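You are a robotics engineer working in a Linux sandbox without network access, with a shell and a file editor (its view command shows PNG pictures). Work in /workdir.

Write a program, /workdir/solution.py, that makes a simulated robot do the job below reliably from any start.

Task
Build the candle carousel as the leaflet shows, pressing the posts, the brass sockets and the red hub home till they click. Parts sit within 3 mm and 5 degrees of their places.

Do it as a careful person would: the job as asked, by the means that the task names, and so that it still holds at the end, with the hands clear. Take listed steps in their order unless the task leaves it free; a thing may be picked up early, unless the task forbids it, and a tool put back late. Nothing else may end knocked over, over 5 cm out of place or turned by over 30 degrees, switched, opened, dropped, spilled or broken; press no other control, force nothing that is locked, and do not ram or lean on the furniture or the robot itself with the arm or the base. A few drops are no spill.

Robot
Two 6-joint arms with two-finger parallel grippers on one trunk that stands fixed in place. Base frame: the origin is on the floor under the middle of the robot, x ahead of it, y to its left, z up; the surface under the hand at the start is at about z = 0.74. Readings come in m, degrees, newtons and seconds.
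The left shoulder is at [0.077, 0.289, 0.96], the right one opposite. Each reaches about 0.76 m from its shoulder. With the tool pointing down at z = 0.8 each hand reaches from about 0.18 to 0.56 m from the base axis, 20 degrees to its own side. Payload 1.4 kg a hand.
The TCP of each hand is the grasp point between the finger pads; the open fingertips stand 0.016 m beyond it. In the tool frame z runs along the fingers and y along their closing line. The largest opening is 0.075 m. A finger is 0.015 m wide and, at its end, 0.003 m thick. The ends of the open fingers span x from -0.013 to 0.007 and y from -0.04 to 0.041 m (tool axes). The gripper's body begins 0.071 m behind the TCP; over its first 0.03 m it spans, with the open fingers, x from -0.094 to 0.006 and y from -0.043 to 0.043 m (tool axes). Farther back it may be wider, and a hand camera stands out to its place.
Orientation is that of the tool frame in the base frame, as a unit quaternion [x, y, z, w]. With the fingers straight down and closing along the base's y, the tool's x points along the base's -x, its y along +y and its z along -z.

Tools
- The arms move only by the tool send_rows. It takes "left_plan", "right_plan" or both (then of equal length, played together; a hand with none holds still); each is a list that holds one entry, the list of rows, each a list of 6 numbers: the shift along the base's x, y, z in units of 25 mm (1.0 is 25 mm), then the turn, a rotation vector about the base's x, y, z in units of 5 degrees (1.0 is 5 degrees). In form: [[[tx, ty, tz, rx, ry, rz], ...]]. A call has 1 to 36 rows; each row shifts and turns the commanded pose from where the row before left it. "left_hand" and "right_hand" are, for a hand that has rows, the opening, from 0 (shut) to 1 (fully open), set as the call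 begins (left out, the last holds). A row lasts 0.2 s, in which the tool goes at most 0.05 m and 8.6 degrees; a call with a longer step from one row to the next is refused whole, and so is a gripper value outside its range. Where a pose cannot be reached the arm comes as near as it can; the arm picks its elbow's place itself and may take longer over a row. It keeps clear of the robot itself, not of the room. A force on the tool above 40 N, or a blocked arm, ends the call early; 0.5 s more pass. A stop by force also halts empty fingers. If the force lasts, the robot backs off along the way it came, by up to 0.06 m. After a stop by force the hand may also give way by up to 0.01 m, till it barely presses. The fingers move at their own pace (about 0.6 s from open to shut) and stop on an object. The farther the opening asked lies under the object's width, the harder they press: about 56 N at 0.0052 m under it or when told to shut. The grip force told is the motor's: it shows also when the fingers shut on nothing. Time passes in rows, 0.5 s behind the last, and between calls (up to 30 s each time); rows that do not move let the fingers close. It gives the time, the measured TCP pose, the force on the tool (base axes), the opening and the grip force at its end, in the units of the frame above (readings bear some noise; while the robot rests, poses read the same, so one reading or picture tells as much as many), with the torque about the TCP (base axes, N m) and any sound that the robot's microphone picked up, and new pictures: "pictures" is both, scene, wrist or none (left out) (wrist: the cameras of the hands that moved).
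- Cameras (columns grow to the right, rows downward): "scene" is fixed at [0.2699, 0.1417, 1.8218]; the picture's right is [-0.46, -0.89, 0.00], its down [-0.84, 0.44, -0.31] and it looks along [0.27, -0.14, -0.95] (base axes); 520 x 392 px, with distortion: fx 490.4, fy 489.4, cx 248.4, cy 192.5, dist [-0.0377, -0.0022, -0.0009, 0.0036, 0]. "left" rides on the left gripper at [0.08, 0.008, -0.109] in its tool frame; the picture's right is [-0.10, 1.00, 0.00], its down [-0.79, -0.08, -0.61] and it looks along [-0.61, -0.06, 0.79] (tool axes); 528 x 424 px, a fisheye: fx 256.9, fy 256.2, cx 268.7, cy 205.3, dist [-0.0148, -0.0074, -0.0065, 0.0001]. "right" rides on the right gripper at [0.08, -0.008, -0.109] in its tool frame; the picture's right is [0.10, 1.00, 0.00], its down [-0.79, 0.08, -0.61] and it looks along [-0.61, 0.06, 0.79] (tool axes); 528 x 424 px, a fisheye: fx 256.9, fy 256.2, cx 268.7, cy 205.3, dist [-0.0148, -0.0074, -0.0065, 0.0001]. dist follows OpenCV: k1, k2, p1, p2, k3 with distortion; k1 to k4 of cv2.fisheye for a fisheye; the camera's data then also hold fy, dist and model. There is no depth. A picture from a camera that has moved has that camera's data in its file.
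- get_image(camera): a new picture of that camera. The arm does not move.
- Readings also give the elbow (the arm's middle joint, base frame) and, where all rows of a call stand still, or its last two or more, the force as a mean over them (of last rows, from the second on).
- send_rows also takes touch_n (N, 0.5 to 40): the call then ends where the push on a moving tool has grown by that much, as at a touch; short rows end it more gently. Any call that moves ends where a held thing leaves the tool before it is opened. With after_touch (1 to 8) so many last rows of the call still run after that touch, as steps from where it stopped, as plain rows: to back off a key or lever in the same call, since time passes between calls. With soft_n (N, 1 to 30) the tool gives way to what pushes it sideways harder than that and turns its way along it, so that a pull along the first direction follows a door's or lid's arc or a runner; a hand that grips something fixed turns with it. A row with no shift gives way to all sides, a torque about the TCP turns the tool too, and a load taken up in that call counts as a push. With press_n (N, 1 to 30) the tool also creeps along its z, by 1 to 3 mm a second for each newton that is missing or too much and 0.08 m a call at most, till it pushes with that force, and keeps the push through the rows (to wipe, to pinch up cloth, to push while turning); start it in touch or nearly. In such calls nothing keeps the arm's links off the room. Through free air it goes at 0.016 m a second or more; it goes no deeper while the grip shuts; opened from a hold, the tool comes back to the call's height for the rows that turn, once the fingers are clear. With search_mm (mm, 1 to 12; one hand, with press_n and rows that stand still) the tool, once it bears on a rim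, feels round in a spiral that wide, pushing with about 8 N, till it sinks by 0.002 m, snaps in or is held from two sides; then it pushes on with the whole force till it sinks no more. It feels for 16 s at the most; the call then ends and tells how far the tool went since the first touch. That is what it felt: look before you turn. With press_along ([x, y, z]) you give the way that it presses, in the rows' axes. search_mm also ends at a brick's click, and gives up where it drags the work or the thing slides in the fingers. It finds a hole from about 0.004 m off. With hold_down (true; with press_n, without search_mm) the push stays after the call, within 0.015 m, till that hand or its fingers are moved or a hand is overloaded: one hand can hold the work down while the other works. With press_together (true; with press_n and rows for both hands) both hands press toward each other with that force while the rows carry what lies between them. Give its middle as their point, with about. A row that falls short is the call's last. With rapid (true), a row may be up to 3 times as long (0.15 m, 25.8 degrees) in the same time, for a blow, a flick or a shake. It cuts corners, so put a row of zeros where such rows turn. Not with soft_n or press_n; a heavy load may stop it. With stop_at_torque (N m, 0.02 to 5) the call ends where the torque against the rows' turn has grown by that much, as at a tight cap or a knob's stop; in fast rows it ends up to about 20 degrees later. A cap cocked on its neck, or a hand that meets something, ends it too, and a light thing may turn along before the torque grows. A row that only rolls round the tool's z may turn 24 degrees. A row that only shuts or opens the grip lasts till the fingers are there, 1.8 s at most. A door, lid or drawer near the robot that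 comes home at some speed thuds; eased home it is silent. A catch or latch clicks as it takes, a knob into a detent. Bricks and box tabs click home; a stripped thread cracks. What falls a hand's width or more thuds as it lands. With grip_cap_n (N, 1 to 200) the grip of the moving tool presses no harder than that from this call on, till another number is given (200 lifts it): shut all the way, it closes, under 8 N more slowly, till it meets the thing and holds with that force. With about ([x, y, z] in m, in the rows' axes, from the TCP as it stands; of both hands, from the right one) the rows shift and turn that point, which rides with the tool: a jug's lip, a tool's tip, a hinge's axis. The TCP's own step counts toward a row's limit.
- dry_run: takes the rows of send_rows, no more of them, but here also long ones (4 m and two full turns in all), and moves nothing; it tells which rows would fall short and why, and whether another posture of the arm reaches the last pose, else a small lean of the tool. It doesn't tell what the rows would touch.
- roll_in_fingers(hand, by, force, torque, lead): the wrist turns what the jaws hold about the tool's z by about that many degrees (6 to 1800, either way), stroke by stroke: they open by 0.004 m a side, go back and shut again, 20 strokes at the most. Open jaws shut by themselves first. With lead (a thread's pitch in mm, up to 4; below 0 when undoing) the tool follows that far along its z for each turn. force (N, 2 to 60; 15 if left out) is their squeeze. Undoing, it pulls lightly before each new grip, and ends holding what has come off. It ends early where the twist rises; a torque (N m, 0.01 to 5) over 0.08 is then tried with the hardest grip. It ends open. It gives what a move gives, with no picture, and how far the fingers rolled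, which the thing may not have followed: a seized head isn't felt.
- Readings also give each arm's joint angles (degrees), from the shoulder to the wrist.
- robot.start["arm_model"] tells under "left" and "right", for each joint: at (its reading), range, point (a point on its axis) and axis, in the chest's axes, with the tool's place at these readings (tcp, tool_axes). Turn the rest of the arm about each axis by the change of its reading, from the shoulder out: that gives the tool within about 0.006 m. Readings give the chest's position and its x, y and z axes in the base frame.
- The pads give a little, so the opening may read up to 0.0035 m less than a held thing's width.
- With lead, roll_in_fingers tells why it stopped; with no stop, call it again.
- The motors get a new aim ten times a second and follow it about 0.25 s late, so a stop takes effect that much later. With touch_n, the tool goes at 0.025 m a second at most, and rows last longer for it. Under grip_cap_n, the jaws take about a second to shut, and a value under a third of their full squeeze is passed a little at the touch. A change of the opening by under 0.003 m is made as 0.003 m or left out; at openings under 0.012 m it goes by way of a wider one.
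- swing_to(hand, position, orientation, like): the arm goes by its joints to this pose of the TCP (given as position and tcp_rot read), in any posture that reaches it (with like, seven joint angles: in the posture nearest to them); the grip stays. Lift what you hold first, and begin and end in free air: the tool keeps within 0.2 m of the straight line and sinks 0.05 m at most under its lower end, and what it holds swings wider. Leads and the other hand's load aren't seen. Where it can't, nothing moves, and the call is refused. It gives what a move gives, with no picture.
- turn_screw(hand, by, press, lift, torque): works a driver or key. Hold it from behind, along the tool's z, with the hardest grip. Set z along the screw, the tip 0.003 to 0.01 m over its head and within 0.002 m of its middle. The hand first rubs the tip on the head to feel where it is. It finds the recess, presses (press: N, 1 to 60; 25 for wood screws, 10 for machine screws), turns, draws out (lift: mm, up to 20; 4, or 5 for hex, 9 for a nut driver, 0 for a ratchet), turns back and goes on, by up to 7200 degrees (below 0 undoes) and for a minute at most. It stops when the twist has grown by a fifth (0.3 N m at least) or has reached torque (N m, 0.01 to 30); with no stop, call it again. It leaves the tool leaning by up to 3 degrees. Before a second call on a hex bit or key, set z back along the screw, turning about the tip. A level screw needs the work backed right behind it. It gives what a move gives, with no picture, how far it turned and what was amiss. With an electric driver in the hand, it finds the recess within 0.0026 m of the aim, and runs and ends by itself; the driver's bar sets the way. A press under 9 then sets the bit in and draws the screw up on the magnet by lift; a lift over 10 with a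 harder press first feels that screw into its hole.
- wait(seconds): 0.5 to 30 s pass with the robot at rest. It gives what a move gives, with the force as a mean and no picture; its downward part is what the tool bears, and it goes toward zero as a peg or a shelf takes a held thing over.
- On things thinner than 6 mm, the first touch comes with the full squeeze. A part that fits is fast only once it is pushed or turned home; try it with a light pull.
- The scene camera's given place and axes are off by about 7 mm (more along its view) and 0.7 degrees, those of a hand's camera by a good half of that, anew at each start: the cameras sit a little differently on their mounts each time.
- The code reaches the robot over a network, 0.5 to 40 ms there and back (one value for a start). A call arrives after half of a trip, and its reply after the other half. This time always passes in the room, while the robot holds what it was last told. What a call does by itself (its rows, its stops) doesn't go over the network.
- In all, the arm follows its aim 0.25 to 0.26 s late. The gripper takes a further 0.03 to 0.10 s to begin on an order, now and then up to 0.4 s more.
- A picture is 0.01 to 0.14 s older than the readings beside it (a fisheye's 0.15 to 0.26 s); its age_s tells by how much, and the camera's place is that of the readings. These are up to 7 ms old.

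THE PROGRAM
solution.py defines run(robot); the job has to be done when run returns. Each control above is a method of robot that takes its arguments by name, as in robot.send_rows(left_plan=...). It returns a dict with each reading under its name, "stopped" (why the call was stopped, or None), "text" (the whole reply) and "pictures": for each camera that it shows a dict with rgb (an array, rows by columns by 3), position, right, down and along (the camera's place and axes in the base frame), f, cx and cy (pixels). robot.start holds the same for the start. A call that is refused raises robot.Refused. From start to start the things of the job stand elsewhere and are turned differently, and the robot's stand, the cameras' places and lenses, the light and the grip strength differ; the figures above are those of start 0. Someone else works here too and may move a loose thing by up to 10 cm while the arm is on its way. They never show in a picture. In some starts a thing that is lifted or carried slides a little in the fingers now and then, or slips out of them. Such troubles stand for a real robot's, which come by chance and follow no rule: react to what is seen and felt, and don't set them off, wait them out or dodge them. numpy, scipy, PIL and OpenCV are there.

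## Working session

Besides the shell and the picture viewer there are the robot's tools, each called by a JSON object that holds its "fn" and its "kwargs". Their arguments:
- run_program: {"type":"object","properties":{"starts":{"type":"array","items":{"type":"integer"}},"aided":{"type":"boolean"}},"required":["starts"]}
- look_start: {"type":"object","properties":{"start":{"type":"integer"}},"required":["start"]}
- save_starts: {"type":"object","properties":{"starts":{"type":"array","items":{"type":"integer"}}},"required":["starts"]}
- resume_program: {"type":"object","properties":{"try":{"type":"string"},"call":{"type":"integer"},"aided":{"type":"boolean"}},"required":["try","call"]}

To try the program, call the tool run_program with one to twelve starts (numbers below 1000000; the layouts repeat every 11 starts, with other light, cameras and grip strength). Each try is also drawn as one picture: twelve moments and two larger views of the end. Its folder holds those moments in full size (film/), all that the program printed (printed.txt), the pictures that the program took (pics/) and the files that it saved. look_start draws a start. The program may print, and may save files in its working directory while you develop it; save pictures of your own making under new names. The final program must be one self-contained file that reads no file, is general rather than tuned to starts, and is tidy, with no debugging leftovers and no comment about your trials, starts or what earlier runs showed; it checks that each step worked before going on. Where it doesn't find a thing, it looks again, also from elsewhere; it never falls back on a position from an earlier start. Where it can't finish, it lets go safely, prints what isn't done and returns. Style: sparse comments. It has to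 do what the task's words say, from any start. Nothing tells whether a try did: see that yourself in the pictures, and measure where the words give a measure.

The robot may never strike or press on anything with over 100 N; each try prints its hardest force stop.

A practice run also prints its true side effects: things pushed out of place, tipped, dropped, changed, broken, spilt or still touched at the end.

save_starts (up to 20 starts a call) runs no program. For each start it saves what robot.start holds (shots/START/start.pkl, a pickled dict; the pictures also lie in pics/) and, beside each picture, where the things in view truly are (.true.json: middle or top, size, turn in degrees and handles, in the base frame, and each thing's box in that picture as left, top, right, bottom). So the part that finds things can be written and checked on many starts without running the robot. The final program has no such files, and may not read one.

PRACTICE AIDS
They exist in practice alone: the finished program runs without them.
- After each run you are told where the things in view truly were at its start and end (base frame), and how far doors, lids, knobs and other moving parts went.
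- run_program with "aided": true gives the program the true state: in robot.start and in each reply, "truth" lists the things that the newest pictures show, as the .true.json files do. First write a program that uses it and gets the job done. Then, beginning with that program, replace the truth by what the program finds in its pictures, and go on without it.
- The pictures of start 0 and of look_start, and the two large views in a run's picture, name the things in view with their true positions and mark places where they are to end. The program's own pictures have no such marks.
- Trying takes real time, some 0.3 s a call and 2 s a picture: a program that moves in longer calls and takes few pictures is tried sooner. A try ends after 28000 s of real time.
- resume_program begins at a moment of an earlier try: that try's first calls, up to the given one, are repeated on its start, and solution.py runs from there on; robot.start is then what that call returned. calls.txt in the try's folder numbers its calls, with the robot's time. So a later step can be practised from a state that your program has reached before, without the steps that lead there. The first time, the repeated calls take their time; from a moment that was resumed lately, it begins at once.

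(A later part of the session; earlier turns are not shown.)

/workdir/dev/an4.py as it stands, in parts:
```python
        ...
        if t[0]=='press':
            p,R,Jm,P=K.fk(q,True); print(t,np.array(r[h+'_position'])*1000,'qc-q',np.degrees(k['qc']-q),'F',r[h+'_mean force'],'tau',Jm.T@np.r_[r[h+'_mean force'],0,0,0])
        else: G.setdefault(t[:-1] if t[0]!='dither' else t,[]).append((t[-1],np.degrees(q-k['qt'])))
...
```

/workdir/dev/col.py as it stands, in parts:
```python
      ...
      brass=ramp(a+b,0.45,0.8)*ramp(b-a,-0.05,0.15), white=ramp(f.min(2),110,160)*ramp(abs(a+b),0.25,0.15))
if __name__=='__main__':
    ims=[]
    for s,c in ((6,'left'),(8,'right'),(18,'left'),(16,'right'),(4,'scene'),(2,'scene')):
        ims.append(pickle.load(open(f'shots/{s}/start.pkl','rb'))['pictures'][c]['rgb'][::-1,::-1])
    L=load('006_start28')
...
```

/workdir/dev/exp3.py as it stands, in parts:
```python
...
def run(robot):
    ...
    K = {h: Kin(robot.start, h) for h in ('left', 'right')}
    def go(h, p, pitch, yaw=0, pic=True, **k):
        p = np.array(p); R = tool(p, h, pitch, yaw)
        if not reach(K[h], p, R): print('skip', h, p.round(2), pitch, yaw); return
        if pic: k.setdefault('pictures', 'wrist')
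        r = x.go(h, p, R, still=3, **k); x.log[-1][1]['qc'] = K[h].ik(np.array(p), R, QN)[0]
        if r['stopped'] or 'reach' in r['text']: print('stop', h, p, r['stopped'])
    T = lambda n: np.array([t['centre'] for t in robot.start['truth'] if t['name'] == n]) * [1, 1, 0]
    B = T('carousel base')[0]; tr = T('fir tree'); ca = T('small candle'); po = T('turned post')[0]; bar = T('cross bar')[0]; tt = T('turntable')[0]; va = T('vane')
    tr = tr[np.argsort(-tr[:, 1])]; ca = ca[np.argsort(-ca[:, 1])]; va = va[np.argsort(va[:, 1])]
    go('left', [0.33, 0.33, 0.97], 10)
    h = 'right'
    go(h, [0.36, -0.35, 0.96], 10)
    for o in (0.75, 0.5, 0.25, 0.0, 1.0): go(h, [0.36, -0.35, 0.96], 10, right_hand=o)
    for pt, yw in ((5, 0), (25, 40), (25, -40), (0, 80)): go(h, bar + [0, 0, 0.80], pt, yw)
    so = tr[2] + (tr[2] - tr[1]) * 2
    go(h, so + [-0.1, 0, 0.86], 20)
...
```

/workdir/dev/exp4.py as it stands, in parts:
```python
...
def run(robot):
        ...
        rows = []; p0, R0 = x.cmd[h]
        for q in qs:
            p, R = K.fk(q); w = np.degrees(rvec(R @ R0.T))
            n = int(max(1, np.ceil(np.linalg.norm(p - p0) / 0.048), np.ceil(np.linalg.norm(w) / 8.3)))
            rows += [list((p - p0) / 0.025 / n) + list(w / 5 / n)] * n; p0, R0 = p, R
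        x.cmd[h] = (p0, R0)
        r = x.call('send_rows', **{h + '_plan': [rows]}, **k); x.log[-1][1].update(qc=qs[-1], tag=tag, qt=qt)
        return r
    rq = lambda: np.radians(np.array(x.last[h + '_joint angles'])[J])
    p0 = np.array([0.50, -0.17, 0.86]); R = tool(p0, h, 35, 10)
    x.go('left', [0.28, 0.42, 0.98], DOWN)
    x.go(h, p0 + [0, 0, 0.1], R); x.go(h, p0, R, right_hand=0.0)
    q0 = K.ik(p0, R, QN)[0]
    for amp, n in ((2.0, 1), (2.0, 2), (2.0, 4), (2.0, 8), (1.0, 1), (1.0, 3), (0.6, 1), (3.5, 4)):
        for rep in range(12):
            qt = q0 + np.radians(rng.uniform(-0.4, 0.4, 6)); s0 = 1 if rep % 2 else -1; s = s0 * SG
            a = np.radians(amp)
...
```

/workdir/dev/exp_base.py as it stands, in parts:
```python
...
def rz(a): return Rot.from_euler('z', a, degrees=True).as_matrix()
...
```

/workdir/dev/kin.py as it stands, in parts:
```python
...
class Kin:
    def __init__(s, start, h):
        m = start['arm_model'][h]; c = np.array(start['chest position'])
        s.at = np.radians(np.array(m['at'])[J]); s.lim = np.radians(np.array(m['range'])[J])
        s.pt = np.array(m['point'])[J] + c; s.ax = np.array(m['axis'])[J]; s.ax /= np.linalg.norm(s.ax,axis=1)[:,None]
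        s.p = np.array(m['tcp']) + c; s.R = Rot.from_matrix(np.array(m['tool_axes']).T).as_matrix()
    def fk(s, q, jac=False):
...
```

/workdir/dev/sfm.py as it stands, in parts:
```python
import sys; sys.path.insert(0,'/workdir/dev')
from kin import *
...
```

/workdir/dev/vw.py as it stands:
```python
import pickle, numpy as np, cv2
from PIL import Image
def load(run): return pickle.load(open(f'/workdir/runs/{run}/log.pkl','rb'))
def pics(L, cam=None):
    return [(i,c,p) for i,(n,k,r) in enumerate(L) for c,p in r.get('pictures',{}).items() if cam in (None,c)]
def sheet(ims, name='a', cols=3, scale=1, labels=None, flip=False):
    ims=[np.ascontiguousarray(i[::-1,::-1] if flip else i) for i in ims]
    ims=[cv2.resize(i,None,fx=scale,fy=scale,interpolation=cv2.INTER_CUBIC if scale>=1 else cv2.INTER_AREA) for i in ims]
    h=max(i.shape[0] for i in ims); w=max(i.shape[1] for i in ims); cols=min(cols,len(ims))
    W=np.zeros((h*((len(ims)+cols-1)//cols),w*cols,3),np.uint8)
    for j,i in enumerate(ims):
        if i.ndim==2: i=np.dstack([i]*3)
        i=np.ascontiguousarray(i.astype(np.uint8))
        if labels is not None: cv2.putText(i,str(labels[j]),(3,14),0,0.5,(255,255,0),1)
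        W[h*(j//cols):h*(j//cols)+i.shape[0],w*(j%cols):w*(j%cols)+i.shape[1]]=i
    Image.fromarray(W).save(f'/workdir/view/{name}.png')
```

View /workdir/view/a.png

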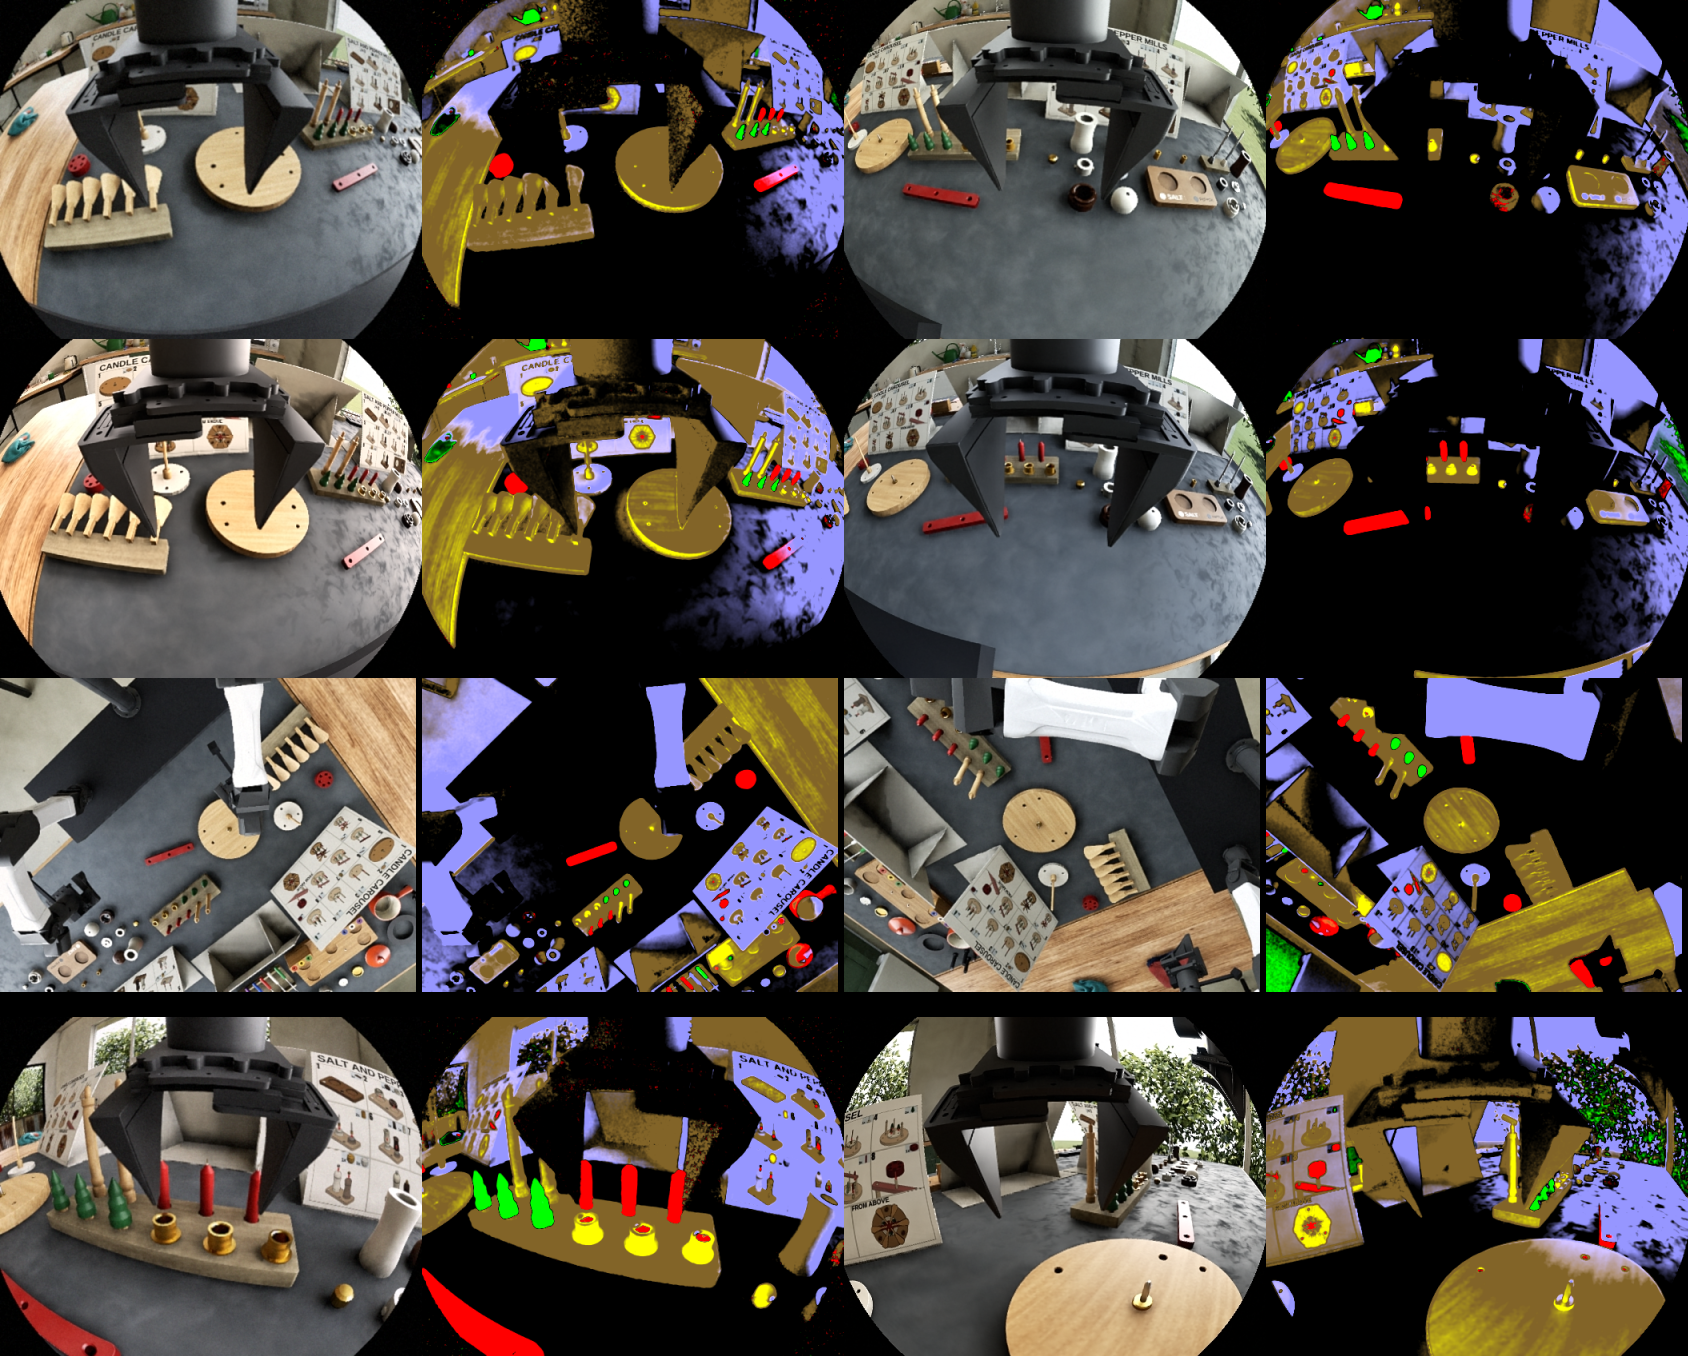

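```bash
mkdir -p /workdir/src; cd /workdir; cat > src/10_geom.py <<'E'
"""Builds the candle carousel.

A Kalman filter holds the arms' errors, the cameras' mounts and the pose of every part; it is
updated by matching the parts' outlines to the pictures. One arm works while the other watches.
"""
import cv2
import numpy as np
from scipy.spatial import ConvexHull
from scipy.spatial.transform import Rotation

MM = 0.001
DEG = np.pi / 180
TABLE = 0.74
UP = np.array([0.0, 0.0, 1.0])
RANDOM = np.random.default_rng(0)
norm = np.linalg.norm


# ---------------------------------------------------------------- poses

def pose(position=(0, 0, 0), turn=(0, 0, 0)):
    T = np.eye(4)
    T[:3, :3] = Rotation.from_rotvec(turn).as_matrix()
    T[:3, 3] = position
    return T


def place(x=0.0, y=0.0, z=0.0, yaw=0.0):
    """A pose from millimetres and degrees."""
    return pose(np.array([x, y, z]) * MM, UP * yaw * DEG)


def inverse(T):
    return np.linalg.inv(T)


def apply(T, points):
    return points @ np.swapaxes(T[..., :3, :3], -1, -2) + (T[..., None, :3, 3] if T.ndim > 2 else T[:3, 3])


def shifted(T, shift):
    T = T.copy()
    T[..., :3, 3] += shift
    return T


def turn_between(A, B):
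    """The rotation vector, in base axes, that takes pose A to pose B."""
    return Rotation.from_matrix(B[..., :3, :3] @ np.swapaxes(A[..., :3, :3], -1, -2)).as_rotvec()


def adjoint(T):
    R = T[:3, :3]
    return np.block([[R, np.cross(T[:3, 3], R.T).T], [np.zeros((3, 3)), R]])


def unit(v):
    return v / (norm(v, axis=-1, keepdims=True) + 1e-12)


def heading(v):
    return np.arctan2(v[1], v[0])


def wrap(angle, period=2 * np.pi):
    return (angle + period / 2) % period - period / 2


def ramp(x, low, high):
    return np.clip((x - low) / (high - low), 0, 1)


def spread(mm_xy, mm_z, deg_tilt, deg_yaw):
    return np.array([mm_xy * MM, mm_xy * MM, mm_z * MM, deg_tilt * DEG, deg_tilt * DEG, deg_yaw * DEG])


# ---------------------------------------------------------------- solids

class Solid:
    """Mesh edges (ends and the two face normals) for outlines, and balls for clearance."""
    hides = True

    def finish(self, colour, edges, balls):
        self.colour = colour
        self.a, self.b, self.n0, self.n1 = (np.array(e, float) for e in zip(*edges))
        self.balls = np.array(balls, float).reshape(-1, 4)
        ends = np.vstack([self.a, self.b])
        self.low, self.high = ends.min(0), ends.max(0)
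        self.middle, self.size = (self.low + self.high) / 2, norm(self.high - self.low) / 2

    def outline(self, eye):
        view = eye - self.a
        return ((view * self.n0).sum(1) > 0) != ((view * self.n1).sum(1) > 0)


class Lathe(Solid):
    """A body of revolution about z; the profile lists (radius, height) in mm from the bottom up."""

    def __init__(self, colour, profile, at=(0, 0)):
        profile = np.array(profile, float) * MM
        self.at = np.array([*at, 0.0]) * MM
        self.r, self.z = profile[:, 0], profile[:, 1] + 1e-7 * np.arange(len(profile))
        self.radius = self.r.max()
        sides = int(np.clip(self.radius / MM * 1.5, 24, 120))
        step = 2 * np.pi / sides
        closed = np.vstack([[0, profile[0, 1] - 1e-9], profile, [0, profile[-1, 1] + 1e-9]])
        along = unit(np.diff(closed, axis=0))
        normals = np.c_[along[:, 1], -along[:, 0]]

        def swept(rz, angle):
            return np.array([rz[0] * np.cos(angle), rz[0] * np.sin(angle), rz[1]])

        edges = []
        for t in np.arange(sides) * step:
            for i, p in enumerate(profile):
                before, after = normals[i], normals[i + 1]
                if p[0] > 0 and before[0] * after[1] > before[1] * after[0]:
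                    edges.append((swept(p, t) + self.at, swept(p, t + step) + self.at,
                                  swept(before, t + step / 2), swept(after, t + step / 2)))
                if i + 1 < len(profile):
                    edges.append((swept(p, t) + self.at, swept(profile[i + 1], t) + self.at,
                                  swept(after, t - step / 2), swept(after, t + step / 2)))
        if self.radius < 15 * MM:
            heights = np.linspace(self.z[0], self.z[-1], int((self.z[-1] - self.z[0]) / (5 * MM)) + 2)
            balls = [[*self.at[:2], z, min(np.interp(z, self.z, self.r), z - self.z[0], self.z[-1] - z)]
                     for z in heights]
        else:
            angles = np.arange(0, 2 * np.pi, 8 * MM / self.radius)
            balls = [[*(swept((self.radius, self.z[-1]), t) + self.at), 0] for t in angles]
        self.finish(colour, edges, balls)

    def distance(self, points):
        p = points - self.at
        side = np.hypot(p[..., 0], p[..., 1]) - self.radius
        end = np.maximum(self.z[0] - p[..., 2], p[..., 2] - self.z[-1])
        return np.hypot(np.maximum(side, 0), np.maximum(end, 0)) + np.minimum(np.maximum(side, end), 0)

    def hit(self, eye, rays, margin):
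        """How far along each ray the solid begins."""
        with np.errstate(divide='ignore', invalid='ignore'):
            t0, t1 = (self.low - margin - eye) / rays, (self.high + margin - eye) / rays
        near, far = np.maximum(np.minimum(t0, t1).max(1), 0), np.maximum(t0, t1).min(1)
        depth = np.full(len(rays), np.inf)
        k = np.flatnonzero(near < far)
        t = near[k, None] + (far - near)[k, None] * np.linspace(0.002, 0.998, 24)
        p = eye - self.at + rays[k, None] * t[..., None]
        inside = np.hypot(p[..., 0], p[..., 1]) < np.interp(p[..., 2], self.z, self.r) + margin
        depth[k] = np.where(inside, t, np.inf).min(1)
        return depth


class Block(Solid):
    """The convex hull of corners given in mm."""

    def __init__(self, colour, corners):
        hull = ConvexHull(np.array(corners, float) * MM)
        self.planes = np.unique(hull.equations.round(7), axis=0)
        edges, balls = [], []
        for i, face in enumerate(hull.simplices):
            for k, j in enumerate(hull.neighbors[i]):
                n0, n1 = hull.equations[i, :3], hull.equations[j, :3]
                if j > i and n0 @ n1 < 0.99999:
                    a, b = hull.points[np.delete(face, k)]
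                    edges.append((a, b, n0, n1))
                    balls += list(np.linspace(a, b, int(norm(b - a) / (9 * MM)) + 2))
        balls = np.array(balls)
        balls = balls[np.unique(np.round(balls / (4 * MM)), axis=0, return_index=True)[1]]
        self.finish(colour, edges, np.c_[balls, np.zeros(len(balls))])

    def distance(self, points):
        faces = (points @ self.planes[:, :3].T + self.planes[:, 3]).max(-1)
        box = norm(np.maximum(np.maximum(self.low - points, points - self.high), 0), axis=-1)
        return np.where(faces > 0, np.maximum(faces, box), faces)

    def hit(self, eye, rays, margin):
        rate = rays @ self.planes[:, :3].T + 1e-12
        t = (margin - self.planes[:, :3] @ eye - self.planes[:, 3]) / rate
        near, far = np.where(rate < 0, t, 0).max(1), np.where(rate > 0, t, np.inf).min(1)
        return np.where(near < far, near, np.inf)


class Hole(Solid):
    """The dark mouth of a hole in a level face."""
    hides = False

    def __init__(self, at, radius, sides=20):
        angles = at[3] * DEG + (np.arange(sides + 1) + 0.5) * 2 * np.pi / sides
        out = np.c_[np.cos(angles), np.sin(angles), 0 * angles]
        rim = (np.array(at[:3]) + out * radius / np.cos(np.pi / sides)) * MM
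        out = (out[1:] + out[:-1]) * 1e-3
        self.finish('hole', list(zip(rim[:-1], rim[1:], out + UP, out - UP)), [])

    def outline(self, eye):
        return unit(eye - self.a)[:, 2] > 0.2


def box(colour, xs, ys, zs, corner=0.0):
    """A box whose upright edges are rounded by the radius `corner`."""
    angles = np.array([0, 30, 60, 90]) * DEG if corner else [0]
    return Block(colour, [(x + sx * corner * (np.cos(t) - 1), y + sy * corner * (np.sin(t) - 1), z)
                          for x, sx in zip(xs, (-1, 1)) for y, sy in zip(ys, (-1, 1)) for z in zs for t in angles])


def polar(radius, angle, z):
    return radius * np.cos(angle * DEG), radius * np.sin(angle * DEG), z, angle


E
cat > src/20_parts.py <<'E'
# ---------------------------------------------------------------- the kit, in mm

BASE_TOP = 22
POST_HOLES = [(0, 78, BASE_TOP, 0), (0, -78, BASE_TOP, 0)]
SOCKET_HOLES = [polar(90, a, BASE_TOP) for a in (0, 120, 240)]
TREE_HOLES = [polar(36, a, 8) for a in (0, 120, 240)]
VANE_HOLES = [polar(18.5, a, 24) for a in range(0, 360, 60)]


def vane_solids():
    c, s = np.cos(35 * DEG), np.sin(35 * DEG)
    blade = [(x, side * w * c - t * s, 8 + side * w * s + t * c)
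             for x, w in ((36, 7), (84, 19), (95, 17), (101, 9)) for side in (-1, 1) for t in (-1.5, 1.5)]
    return [box('wood', (-5, 41), (-5, 5), (0, 13)), Block('wood', blade), box('wood', (-4, 4), (-4, 4), (-20, 0))]


def kit_shapes():
    """Each part's origin lies on its axis, where it comes to rest on the part beneath it."""
    return {
        'base': [Lathe('wood', [(112, 0), (112, BASE_TOP)]), Lathe('brass', [(9, BASE_TOP), (9, 26)]),
                 Lathe(None, [(2.5, 26), (2.5, 50)]),
                 *[Hole(h, 4.7) for h in POST_HOLES], *[Hole(h, 4) for h in SOCKET_HOLES]],
        'tray': [box('wood', (-45, 45), (-145, 145), (0, 20), 4)],
        'rack': [box('wood', (-46, 9), (-136, 136), (0, 26), 4)],
        'post': [Lathe('wood', [(4, -12), (4, 0)]),
                 Lathe('wood', [(9.5, 0), (9.5, 10), (7.5, 14), (9.3, 21), (7.5, 28), (7.5, 118), (8.7, 122),
                                (8.7, 131)]),
                 Lathe('wood', [(4, 131), (4, 148)])],
        'turntable': [Lathe('white', [(52, 0), (52, 8)]), Lathe('wood', [(10, 8), (10, 30)]),
                      Lathe('wood', [(3.5, 30), (3.5, 170)]), *[Hole(h, 4) for h in TREE_HOLES]],
        'tree': [Lathe('green', [(3.5, -5.5), (3.5, 0)]),
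                 Lathe('green', [(6, 0), (6, 2), (11.7, 2.5), (11.7, 12), (8, 19), (9.3, 21), (9.3, 28), (6, 34),
                                 (6.8, 36), (6.8, 41), (0.5, 56)])],
        'bar': [box('red', (-13, 13), (-95, 95), (0, 12), 4), *[Hole((0, y, 12, 0), 5) for y in (-78, 0, 78)]],
        'socket': [Lathe('brass', [(3.5, -10), (3.5, 0)]), Lathe('brass', [(14, 0), (14, 2), (10.3, 2), (10.3, 18)])],
        'candle': [Lathe('red', [(7, 0), (7, 60), (1.5, 67)]), Lathe(None, [(0.7, 67), (0.7, 72)])],
        'hub': [Lathe('red', [(28, 0), (28, 24)]), *[Hole(h, 4.5, 4) for h in VANE_HOLES]],
        'vane': vane_solids(),
    }


TRAY_PLACES = {'post': [(26.5, y, 20) for y in (100, 50)], 'candle': [(26.5, y, 6) for y in (0, -50, -100)],
               'tree': [(-26.5, y, 20) for y in (125, 75, 25)], 'socket': [(-26.5, y, 20) for y in (-25, -75, -125)]}
RACK_PLACES = [(0, 45 * (i - 2.5), 26.5) for i in range(6)]

# Slices of a finger: z, x of its far edge, y of its inner and outer face.
FINGER = [(16, -8, 0, 3), (-3, -20, 0, 6.5), (-25, -37, 1, 12), (-42, -54, 2, 17), (-62, -94, 3, 24), (-71, -94, 3, 24)]


def finger_solids(side):
    return [Block(None, [(x, side * y, z) for z, far, *ys in FINGER[i:j] for x in (far, 7) for y in ys])
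            for i, j in ((0, 2), (1, 4), (3, 6))]


def hand_solids(camera):
    x, y, z = camera / MM
    return [box(None, (-94, 6), (-43, 43), (-101, -71)), Lathe(None, [(32, -190), (32, -101)], (-44, 0)),
            Block(None, [(x + a, y + b, z + c - 6) for a in (-12, 20) for b in (-14, 14) for c in (-18, 10)]),
            Block(None, [(a, b + y, c) for a, c in ((-14, -125), (-14, -150), (x + 10, z - 10), (x + 10, z - 30))
                         for b in (-10, 10)])]


E
cat > src/30_world.py <<'E'
# ---------------------------------------------------------------- what is known

class World:
    """The filter's state: small corrections to nominal poses and joint readings."""

    def __init__(self):
        self.x, self.P = np.zeros(0), np.zeros((0, 0))
        self.bodies = []

    def add(self, sd):
        first = len(self.x)
        self.x = np.r_[self.x, np.zeros(len(sd))]
        self.P = np.pad(self.P, (0, len(sd)))
        k = np.arange(first, len(self.x))
        self.P[k, k] = np.square(sd)
        return k

    def save(self):
        return self.x.copy(), self.P.copy(), [(b, b.parent, b.nominal, b.known) for b in self.bodies]

    def restore(self, saved):
        self.x, self.P = saved[0].copy(), saved[1].copy()
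        for body, body.parent, body.nominal, body.known in saved[2]:
            pass


class Body:
    """A rigid thing, posed relative to its parent."""

    def __init__(self, world, kind, solids=(), parent=None, nominal=np.eye(4), sd=None):
        self.world, self.kind, self.solids, self.parent, self.nominal = world, kind, solids, parent, nominal
        self.k = None if sd is None else world.add(sd)
        self.known = True
        world.bodies.append(self)

    def local(self):
        if self.k is None:
            return self.nominal
        x = self.world.x[self.k]
        return self.nominal @ pose(x[:3], x[3:])

    def pose(self):
        return self.local() if self.parent is None else self.parent.pose() @ self.local()

    def jacobian(self):
        """The twist, about the base origin, for a change of the state."""
        J = np.zeros((6, len(self.world.x))) if self.parent is None else self.parent.jacobian()
        if self.k is not None:
            J[:, self.k] += adjoint(self.pose())
        return J

    def put(self, parent, nominal, sd, about=np.eye(4)):
        """Starts afresh at this pose; `sd` is given in the body's frame `about`."""
        self.parent, self.nominal, self.known = parent, nominal, True
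        self.world.x[self.k] = 0
        self.world.P[self.k] = self.world.P[:, self.k] = 0
        self.loosen(sd, about)

    def loosen(self, sd, about=np.eye(4)):
        A = adjoint(about) * sd
        self.world.P[np.ix_(self.k, self.k)] += A @ A.T

    def rides_on(self, other):
        return self is other or self.parent is not None and self.parent.rides_on(other)

    def group(self):
        return [b for b in self.world.bodies if b.rides_on(self) and b.solids]

    def present(self):
        return self.known and (self.parent is None or self.parent.present())


class Chain:
    """An arm's kinematics; every method also takes a stack of postures."""
    JOINTS = [0, 1, 3, 4, 5, 6]

    def __init__(self, model, chest):
        self.at = np.array(model['at'])[self.JOINTS] * DEG
        self.low, self.high = np.array(model['range'])[self.JOINTS].T * DEG
        self.points = np.array(model['point'])[self.JOINTS] + chest
        self.axes = unit(np.array(model['axis'])[self.JOINTS])
        self.tool = pose(np.array(model['tcp']) + chest, Rotation.from_matrix(np.transpose(model['tool_axes'])).as_rotvec())
        self.twists = np.zeros((6, 4, 4))
        self.twists[:, :3, :3] = np.cross(np.eye(3), self.axes[:, None])
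        self.twists[:, :3, 3] = np.cross(self.points, self.axes)

    def forward(self, q):
        """The tool's pose, and a point on and the direction of each joint's axis."""
        angle = (q - self.at)[..., None, None]
        T = np.eye(4) + np.sin(angle) * self.twists + (1 - np.cos(angle)) * (self.twists @ self.twists)
        for j in range(1, 6):
            T[..., j, :, :] = T[..., j - 1, :, :] @ T[..., j, :, :]
        R = T[..., :3, :3]
        points = (R @ self.points[..., None])[..., 0] + T[..., :3, 3]
        return T[..., 5, :, :] @ self.tool, points, (R @ self.axes[..., None])[..., 0]

    def jacobian(self, q, point=None):
        T, points, axes = self.forward(q)
        point = T[..., None, :3, 3] if point is None else point
        return np.swapaxes(np.concatenate([np.cross(axes, point - points), axes], -1), -1, -2)

    def solve(self, target, q, rounds=25):
        q = np.array(np.broadcast_to(q, target.shape[:-2] + (6,)))
        for _ in range(rounds):
            T, J = self.forward(q)[0], self.jacobian(q)
            error = np.concatenate([target[..., :3, 3] - T[..., :3, 3], turn_between(T, target)], -1)
            if np.abs(error).max() < 1e-6:
                break
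            Jt = np.swapaxes(J, -1, -2)
            step = np.linalg.solve(Jt @ J + 1e-5 * np.eye(6), Jt @ error[..., None])[..., 0]
            q = np.clip(q + step / np.maximum(np.abs(step).max(-1, keepdims=True) / 0.4, 1), self.low, self.high)
        return q, np.abs(error).max(-1) < 1e-4

    def weight(self, q):
        """A rough gravity torque at each joint."""
        T, points, axes = self.forward(q)
        hand = T[..., :3, 3] + T[..., :3, :3] @ [-0.04, 0, -0.1]
        middles = np.concatenate([(points[..., 1:5, :] + points[..., 2:, :]) / 2, hand[..., None, :]], -2)
        carried = np.triu(np.ones((6, 6)))[:, 1:] * [1.4, 1.0, 0.45, 0.35, 0.8]
        moment = carried @ middles - carried.sum(1)[:, None] * points
        return (axes * np.cross(moment, -9.81 * UP)).sum(-1)


class Hand(Body):
    """Where an arm's hand truly is: the joint readings plus offsets, sag and backlash."""
    SAG = np.array([0, 0.05, 0.05, 0.25, 0.5, 0]) * DEG
    LASH = np.array([0.18, 0.08, 0.04, 0.07, 0.16, 0.1]) * DEG
    SCATTER = np.array([0.07, 0.05, 0.05, 0.08, 0.1, 0.1]) * DEG

    def __init__(self, world, side, start):
        self.side = side
        self.chain = Chain(start['arm_model'][side], np.array(start['chest position']))
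        self.offsets = world.add(np.array([1.2, 0.8, 0.8, 2, 2, 2]) * DEG)
        self.sags = world.add(np.array([0, 0.04, 0.05, 0.15, 0.3, 0.2]) * DEG)
        self.scatter = world.add(self.SCATTER)
        self.q, self.play = self.joints(start), np.zeros(6)
        self.cached = None, None
        mount = inverse(self.chain.forward(self.q)[0]) @ camera_pose(start['pictures'][side])
        super().__init__(world, 'hand', hand_solids(mount[:3, 3]))
        self.camera = Body(world, 'camera', (), self, mount, spread(3, 3, 0.4, 0.4))
        self.fingers = [Body(world, 'finger', finger_solids(s), self) for s in (-1, 1)]
        self.read(start)

    def joints(self, reply):
        """The joint readings, refined by the finer reading of the tool's position."""
        q = np.array(reply[self.side + '_joint angles'])[Chain.JOINTS] * DEG
        J = self.chain.jacobian(q)[:3]
        error = np.array(reply[self.side + '_position']) - self.chain.forward(q)[0][:3, 3]
        return q + J.T @ np.linalg.solve(J @ J.T + 0.004 * np.eye(3), error)

    def read(self, reply):
        q = self.joints(reply)
        change = q - self.q
        self.q, self.play = q, np.clip(self.play + change, -self.LASH, self.LASH)
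        keep = np.exp(-np.maximum(np.abs(change) - 0.05 * DEG, 0) / (3 * DEG))
        world, k = self.world, self.scatter
        world.x[k] *= keep
        world.P[k] *= keep[:, None]
        world.P[:, k] *= keep
        world.P[k, k] += (1 - keep ** 2) * self.SCATTER ** 2
        self.width = reply[self.side + '_width']
        for finger, s in zip(self.fingers, (-1, 1)):
            finger.nominal = pose((0, s * self.width / 2, 0))

    def error(self, q):
        """True minus read joint angles in posture q, apart from backlash and scatter."""
        x = self.world.x
        return x[self.offsets] + (self.SAG + x[self.sags]) * self.chain.weight(q)

    def true_joints(self):
        return self.q + self.error(self.q) + self.world.x[self.scatter] - self.play

    def local(self):
        key = self.q.tobytes() + self.world.x[self.offsets[0]:self.scatter[-1] + 1].tobytes()
        if key != self.cached[0]:
            q = self.true_joints()
            self.cached = key, (self.chain.forward(q)[0], self.chain.jacobian(q, np.zeros(3)), self.chain.weight(self.q))
        return self.cached[1][0]

    def jacobian(self):
        self.local()
        _, twists, weight = self.cached[1]
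        J = np.zeros((6, len(self.world.x)))
        J[:, self.offsets] = J[:, self.scatter] = twists
        J[:, self.sags] = twists * weight
        return J

    def links(self, q):
        """Balls around the arm from the wrist up to the shoulder."""
        p = self.chain.forward(q)[1]
        balls = [(p[..., 4, :], 0.038), ((p[..., 4, :] + p[..., 3, :]) / 2, 0.04)]
        balls += [(p[..., j, :] + (p[..., j - 1, :] - p[..., j, :]) * t, 0.05) for j in (3, 2) for t in np.arange(5) / 5]
        return np.stack([b for b, _ in balls], -2), np.array([r for _, r in balls])


def camera_pose(picture):
    axes = np.c_[picture['right'], picture['down'], picture['along']]
    return pose(picture['position'], Rotation.from_matrix(axes).as_rotvec())


E
cat > src/40_see.py <<'E'
# ---------------------------------------------------------------- seeing

def lookup(image, uv):
    flat = np.ascontiguousarray(uv.reshape(-1, uv.shape[-2], 2), np.float32)
    found = cv2.remap(image, flat, None, cv2.INTER_LINEAR, borderMode=cv2.BORDER_REPLICATE)
    return found.reshape(uv.shape[:-1] + image.shape[2:])


class Shot:
    """A picture, its colour maps, and the matching of known shapes against it."""

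    def __init__(self, camera, picture):
        self.camera, self.world, self.lens = camera, camera.world, picture
        self.height, self.width = picture['rgb'].shape[:2]
        rgb = cv2.GaussianBlur(picture['rgb'].astype(np.float32), (0, 0), 0.6)
        if not hasattr(camera, 'balance'):
            camera.balance = self.white_balance(rgb)
        rgb *= camera.balance
        logs = np.log(rgb + 15)
        a, b = logs[..., 0] - logs[..., 1], logs[..., 1] - logs[..., 2]
        grey = rgb.mean(2)
        closed = cv2.morphologyEx(rgb[..., 0], cv2.MORPH_CLOSE, np.ones((25, 25), np.uint8))
        self.maps = {
            'wood': ramp(a + b, 0.06, 0.25) * ramp(b - 0.45 * a, -0.06, 0.03) * ramp(a, -0.08, -0.01) * ramp(grey, 15, 40),
            'brass': ramp(a + b, 0.35, 0.8) * ramp(b - 0.6 * a, -0.05, 0.1),
            'red': ramp(a - 1.6 * np.maximum(b, 0), 0.04, 0.22),
            'green': ramp(-a, 0.1, 0.25) * ramp(b, -0.05, 0.05),
            'white': ramp(rgb.min(2), 90, 150) * ramp(np.abs(a + b), 0.35, 0.2),
            'hole': ramp(1 - rgb[..., 0] / (closed + 1), 0.12, 0.5),
        }
        self.tones = np.dstack([grey, 1.2 * (rgb[..., 0] - rgb[..., 1]), 1.2 * (rgb[..., 1] - rgb[..., 2])])

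    def white_balance(self, rgb):
        """Gains that give the bare table top its usual bluish grey."""
        x, y = np.meshgrid(np.linspace(0.25, 0.6, 40), np.linspace(-0.5, 0.35, 80))
        uv, seen = self.project(np.c_[x.ravel(), y.ravel(), np.full(x.size, TABLE)])
        colours = lookup(rgb, uv)[seen]
        colours = colours[(np.ptp(colours, axis=1) < 0.4 * colours.max(1)) & (abs(colours.mean(1) - 100) < 45)]
        if len(colours) < 100:
            return np.ones(3, np.float32)
        gains = np.array([0.93, 1, 1.08]) / np.median(colours / colours[:, 1:2], axis=0)
        return np.clip(gains ** 0.8, 0.85, 1.18).astype(np.float32)

    def project(self, points, T=None):
        """Pixels of base-frame points, and which of them fall within the picture."""
        return project(self.lens, apply(inverse(self.camera.pose() if T is None else T), points))

    def outline(self, bodies, spacing=3.0):
        """Samples along the visible outlines: where each lies and how it moves with the state."""
        T = self.camera.pose()
        eye, rows = T[:3, 3], []
        for index, body in enumerate(bodies):
            B = body.pose()
            local_eye = apply(inverse(B), eye)
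            for solid in body.solids:
                k = solid.outline(local_eye)
                if solid.colour is None or not k.any():
                    continue
                a, b, out = apply(B, solid.a[k]), apply(B, solid.b[k]), (solid.n0[k] + solid.n1[k]) @ B[:3, :3].T
                lengths = norm(unit(a - eye) - unit(b - eye), axis=1) * self.lens['f']
                ends = np.cumsum(lengths)
                step = np.clip(ends[-1] / 120, spacing * (0.6 if solid.colour == 'hole' else 1), 3 * spacing)
                at = np.arange(step / 2, ends[-1], step)
                e = np.searchsorted(ends, at)
                points = b[e] + (a[e] - b[e]) * ((ends[e] - at) / lengths[e])[:, None]
                across = unit(np.cross(b[e] - a[e], points - eye))
                across *= np.sign((across * out[e]).sum(1))[:, None]
                rows.append((points, across, unit(b[e] - a[e]), np.full(len(at), index), np.full(len(at), solid.colour)))
        if not rows:
            return None
        points, across, along, owner, colour = (np.concatenate(r) for r in zip(*rows))
        uv, seen = self.project(points, T)
        hidden, behind = trace(self.world, self.camera, eye, points + across * 0.7 * MM)
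        k = seen & ~hidden
        if k.sum() < 6:
            return None
        points, across, along, owner, colour, uv = points[k], across[k], along[k], owner[k], colour[k], uv[k]
        rate = np.stack([self.project(points + d, T)[0] - uv for d in np.eye(3) * 1e-5], -1) / 1e-5
        tangent = unit((rate @ along[..., None])[..., 0])
        normal = tangent[:, ::-1] * [1, -1]
        normal *= np.sign((normal * (rate @ across[..., None])[..., 0]).sum(1))[:, None]
        per_twist = np.concatenate([rate, np.cross(points[:, None], rate)], -1)
        camera = self.camera.jacobian()
        J = np.zeros((len(uv), 2, len(self.world.x)))
        for index, body in enumerate(bodies):
            J[owner == index] = per_twist[owner == index] @ (body.jacobian() - camera)
        return dict(uv=uv, normal=normal, J=J, owner=owner, colour=colour, plain=behind[k] == colour)

    def colour_at(self, colour, uv):
        """For each sample (the last axis but one of uv), how well its own colour shows there."""
        found = np.zeros(uv.shape[:-1], np.float32)
        for name in np.unique(colour):
            found[..., colour == name] = lookup(self.maps[name], uv[..., colour == name, :])
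        return found

    def search(self, o, L):
        """Tries many states that the filter deems possible; gives the one whose outlines fit the colours best."""
        k = np.flatnonzero(~o['plain'])
        k = k[::len(k) // 250 + 1]
        if len(k) < 6:
            return np.zeros(L.shape[1])
        moves = (o['J'][k] @ L).reshape(2 * len(k), -1)
        U, sizes, V = np.linalg.svd(moves, full_matrices=False)
        n = min(int((sizes / np.sqrt(len(k)) > 0.8).sum()), 9)
        if n == 0:
            return np.zeros(L.shape[1])
        moves, reach = (U[:, :n] * sizes[:n]).T, sizes[0] / np.sqrt(len(k))
        uv, normal, colour = o['uv'][k], o['normal'][k], o['colour'][k]
        mean, shape = np.zeros(n), np.eye(n) * 1.4
        for count, gap in ((1500, 0.5), (500, 0.3), (400, 0.15), (300, 0.1), (300, 0.0)):
            y = mean + RANDOM.standard_normal((count, n)) @ shape.T * RANDOM.uniform(0.3, 1.2, (count, 1))
            at = uv + (y @ moves).reshape(count, -1, 2)
            gap = np.clip(gap * reach, 1.2, 6)
            inside = self.colour_at(colour, at - normal * min(gap, 2.5))
            outside = self.colour_at(colour, at + normal * gap)
            score = (inside * (1.2 - outside)).mean(1) * 40 - 0.5 * (y ** 2).sum(1)
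            best = y[np.argsort(-score)[:20]]
            mean = best[:5].mean(0)
            shape = np.linalg.cholesky((best - mean).T @ (best - mean) / 12 + 0.1 * shape @ shape.T)
        return best[0] @ V[:n]

    def edges(self, o):
        """Candidate edges along each sample's normal: their offsets in pixels and their merits."""
        s = np.arange(-8, 8.1, 0.5)
        line = o['uv'] + o['normal'] * s[:, None, None]
        tangent = o['normal'][:, ::-1] * [0.7, -0.7]
        tones = (lookup(self.tones, line + tangent) + lookup(self.tones, line - tangent)) / 2
        own = self.colour_at(o['colour'], line)
        step = norm(tones[2:] - tones[:-2], axis=2)
        low, middle, high = step[3:-5], step[4:-4], step[5:-3]
        offsets = s[5:-5, None] + 0.25 * (high - low) / np.maximum(2 * middle - low - high, 1e-6)
        inside, outside = np.maximum(own[1:-9], own[2:-8]), np.minimum(own[9:-1], own[10:])
        strength = ramp(middle / (tones[5:-5, :, 0] + 40), 0.015, 0.12)
        merit = strength * (0.1 + 0.9 * inside) * np.where(o['plain'], 0.4, 1 - 0.75 * outside)
        darker = tones[3:-7, :, 0] < tones[7:-3, :, 0]
        merit *= (middle >= low) & (middle > high) & (darker | (o['colour'] != 'hole'))
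        return np.where(merit > 0, offsets, 0), merit

    def match(self, bodies):
        """Fits the bodies' outlines and updates the filter. Gives (share found, samples) for each body."""
        world = self.world
        prior = world.x.copy()
        values, vectors = np.linalg.eigh(world.P)
        L = vectors[:, values > 1e-14] * np.sqrt(values[values > 1e-14])
        o = self.outline(bodies)
        if o is None:
            return [(0.0, 0)] * len(bodies)
        y = self.search(o, L)
        for widths in ((2.0, 1.5, 1.2), (1.2, 0.9, 0.8, 0.8)):
            world.x = prior + L @ y
            o = self.outline(bodies)
            if o is None:
                world.x = prior
                return [(0.0, 0)] * len(bodies)
            offsets, merit = self.edges(o)
            H = (o['normal'][:, None] @ o['J'])[:, 0] @ L
            # Blur and shading swell and shift each outline by a fraction of a pixel.
            swell = 0.4 * (o['colour'][:, None] == np.unique(o['colour']))
            owners = o['owner'][:, None] == np.arange(len(bodies))
            H = np.hstack([H, swell, 0.2 * owners * o['normal'][:, :1], 0.2 * owners * o['normal'][:, 1:]])
            z = start = np.r_[y, np.zeros(H.shape[1] - len(y))]
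            for width in widths:
                near = merit * np.exp(-0.5 * ((offsets - H @ (z - start)) / width) ** 2)
                weight = near.sum(0) / (near.sum(0) + 0.08)
                seen = (near * offsets).sum(0) / (near.sum(0) + 1e-12)
                A = np.eye(len(z)) + H.T @ (H * weight[:, None])
                z = np.linalg.solve(A, H.T @ (weight * (seen + H @ start)))
            y = z[:L.shape[1]]
        world.x = prior + L @ y
        world.P = L @ np.linalg.inv(A)[:len(y), :len(y)] @ L.T
        self.surprise = norm(y)
        inner = self.colour_at(o['colour'], o['uv'] - o['normal'] * np.array([1.5, 3])[:, None, None]).max(0)
        good = weight * (0.3 + 0.7 * ramp(inner, 0.1, 0.5))
        counts = np.where(o['plain'], 0.3, 1)[:, None] * owners
        self.last = o, weight, seen, H @ (z - start)
        return list(zip(good @ counts / (counts.sum(0) + 1e-9), counts.sum(0)))

    def candidates(self, body, resting, region, yaws):
        """Likely poses of a body that rests on a level face, by the footprints of its colours."""
        cell, half = 3 * MM, 60
        x, y = np.meshgrid(np.arange(region[0] - 0.16, region[1] + 0.16, cell),
                           np.arange(region[2] - 0.16, region[3] + 0.16, cell))
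        layers = {}
        for part in body.group():
            T = resting @ inverse(body.pose()) @ part.pose()
            for solid in part.solids:
                if solid.colour not in (None, 'hole'):
                    corners = apply(T, np.vstack([solid.a, solid.b]))
                    hull = cv2.convexHull((corners[:, :2] / cell * 16).astype(np.int32))
                    footprint, heights = layers.setdefault(solid.colour, (np.zeros((2 * half + 1,) * 2, np.uint8), []))
                    cv2.fillConvexPoly(footprint, hull + 16 * half, 1, shift=4)
                    heights.append((corners[:, 2].mean(), cv2.contourArea(hull) + 1))
        scores, total = np.zeros((len(yaws),) + x.shape, np.float32), 0
        for colour, (footprint, heights) in layers.items():
            points = np.c_[x.ravel(), y.ravel(), np.full(x.size, np.average(*np.array(heights).T[:1], weights=np.array(heights)[:, 1]))]
            uv, seen = self.project(points)
            seen &= ~trace(self.world, self.camera, self.camera.pose()[:3, 3], points, robot_only=True)[0]
            shown = (lookup(self.maps[colour], uv.reshape(x.shape + (2,))) - 0.4) * seen.reshape(x.shape)
            away = cv2.distanceTransform(1 - footprint, cv2.DIST_L2, 3)
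            ring = (away > 2) & (away < 7)
            kernel = (footprint / footprint.sum() - ring / ring.sum()).astype(np.float32)
            share = footprint.sum() ** 0.3
            total += share
            for i, yaw in enumerate(yaws):
                turned = cv2.warpAffine(kernel, cv2.getRotationMatrix2D((half, half), -yaw, 1), kernel.shape)
                scores[i] += share * cv2.filter2D(shown.astype(np.float32), -1, turned, borderType=cv2.BORDER_CONSTANT)
        best = scores.max(0) / total * ((x > region[0]) & (x < region[1]) & (y > region[2]) & (y < region[3]))
        found = []
        for _ in range(3):
            at = np.unravel_index(best.argmax(), best.shape)
            found.append((best[at], pose((x[at], y[at], 0), UP * yaws[scores[:, at[0], at[1]].argmax()] * DEG) @ resting))
            best[np.hypot(x - x[at], y - y[at]) < 0.025] = 0
        return found

    def hole_turn(self, body, period):
        """The turn about a body's axis that lays its holes on dark spots, and how dark they are."""
        holes = np.array([s.middle for s in body.solids if s.colour == 'hole'])
        marks = (holes[:, None] + np.array([(0, 0, 0), (2, 0, 0), (-2, 0, 0), (0, 2, 0), (0, -2, 0)]) * MM).reshape(-1, 3)
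        turns = np.arange(-period / 2, period / 2, 1.0)
        points = np.concatenate([apply(body.pose() @ place(yaw=t), marks) for t in turns])
        uv, seen = self.project(points)
        seen &= ~trace(self.world, self.camera, self.camera.pose()[:3, 3], points)[0]
        dark = (lookup(self.maps['hole'], uv) * seen).reshape(len(turns), -1).mean(1)
        return turns[dark.argmax()], dark.max()


def project(lens, points):
    x, y, z = np.moveaxis(points, -1, 0)
    k = lens['dist']
    if lens['model'] == 'fisheye':
        radius = np.hypot(x, y) + 1e-12
        angle = np.arctan2(radius, z)
        t = np.minimum(angle, 1.3) ** 2
        scale = angle * (1 + t * (k[0] + t * (k[1] + t * (k[2] + t * k[3])))) / radius
        u, v, seen = x * scale, y * scale, angle < 1.02
    else:
        x, y = x / np.maximum(z, 0.01), y / np.maximum(z, 0.01)
        t = np.minimum(x * x + y * y, 1)
        scale = 1 + t * (k[0] + t * (k[1] + t * k[4]))
        u, v = x * scale + 2 * k[2] * x * y + k[3] * (t + 2 * x * x), y * scale + k[2] * (t + 2 * y * y) + 2 * k[3] * x * y
        seen = z > 0
    u, v = u * lens['f'] + lens['cx'], v * lens['fy'] + lens['cy']
    height, width = lens['rgb'].shape[:2]
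    return np.stack([u, v], -1), seen & (u > 4) & (v > 4) & (u < width - 5) & (v < height - 5)


def trace(world, camera, eye, points, robot_only=False):
    """Which points are hidden from the eye, and the colour that lies behind each."""
    distances = norm(points - eye, axis=1)
    rays = (points - eye) / distances[:, None]
    first, behind = np.full(len(points), np.inf), np.full(len(points), '', 'U8')
    for body in world.bodies:
        robot = body.kind in ('hand', 'finger')
        if not body.solids or not body.present() or robot_only and not robot:
            continue
        T = body.pose()
        local_eye, local_rays = (eye - T[:3, 3]) @ T[:3, :3], rays @ T[:3, :3]
        for solid in body.solids[:2] if body is camera.parent else body.solids:
            to_middle = solid.middle - local_eye
            k = np.flatnonzero(np.maximum(local_rays @ to_middle, 0) ** 2 > to_middle @ to_middle - (solid.size + 3 * MM) ** 2 - 1e-9)
            if solid.hides and len(k):
                depth = solid.hit(local_eye, local_rays[k], 1.5 * MM if robot else 0)
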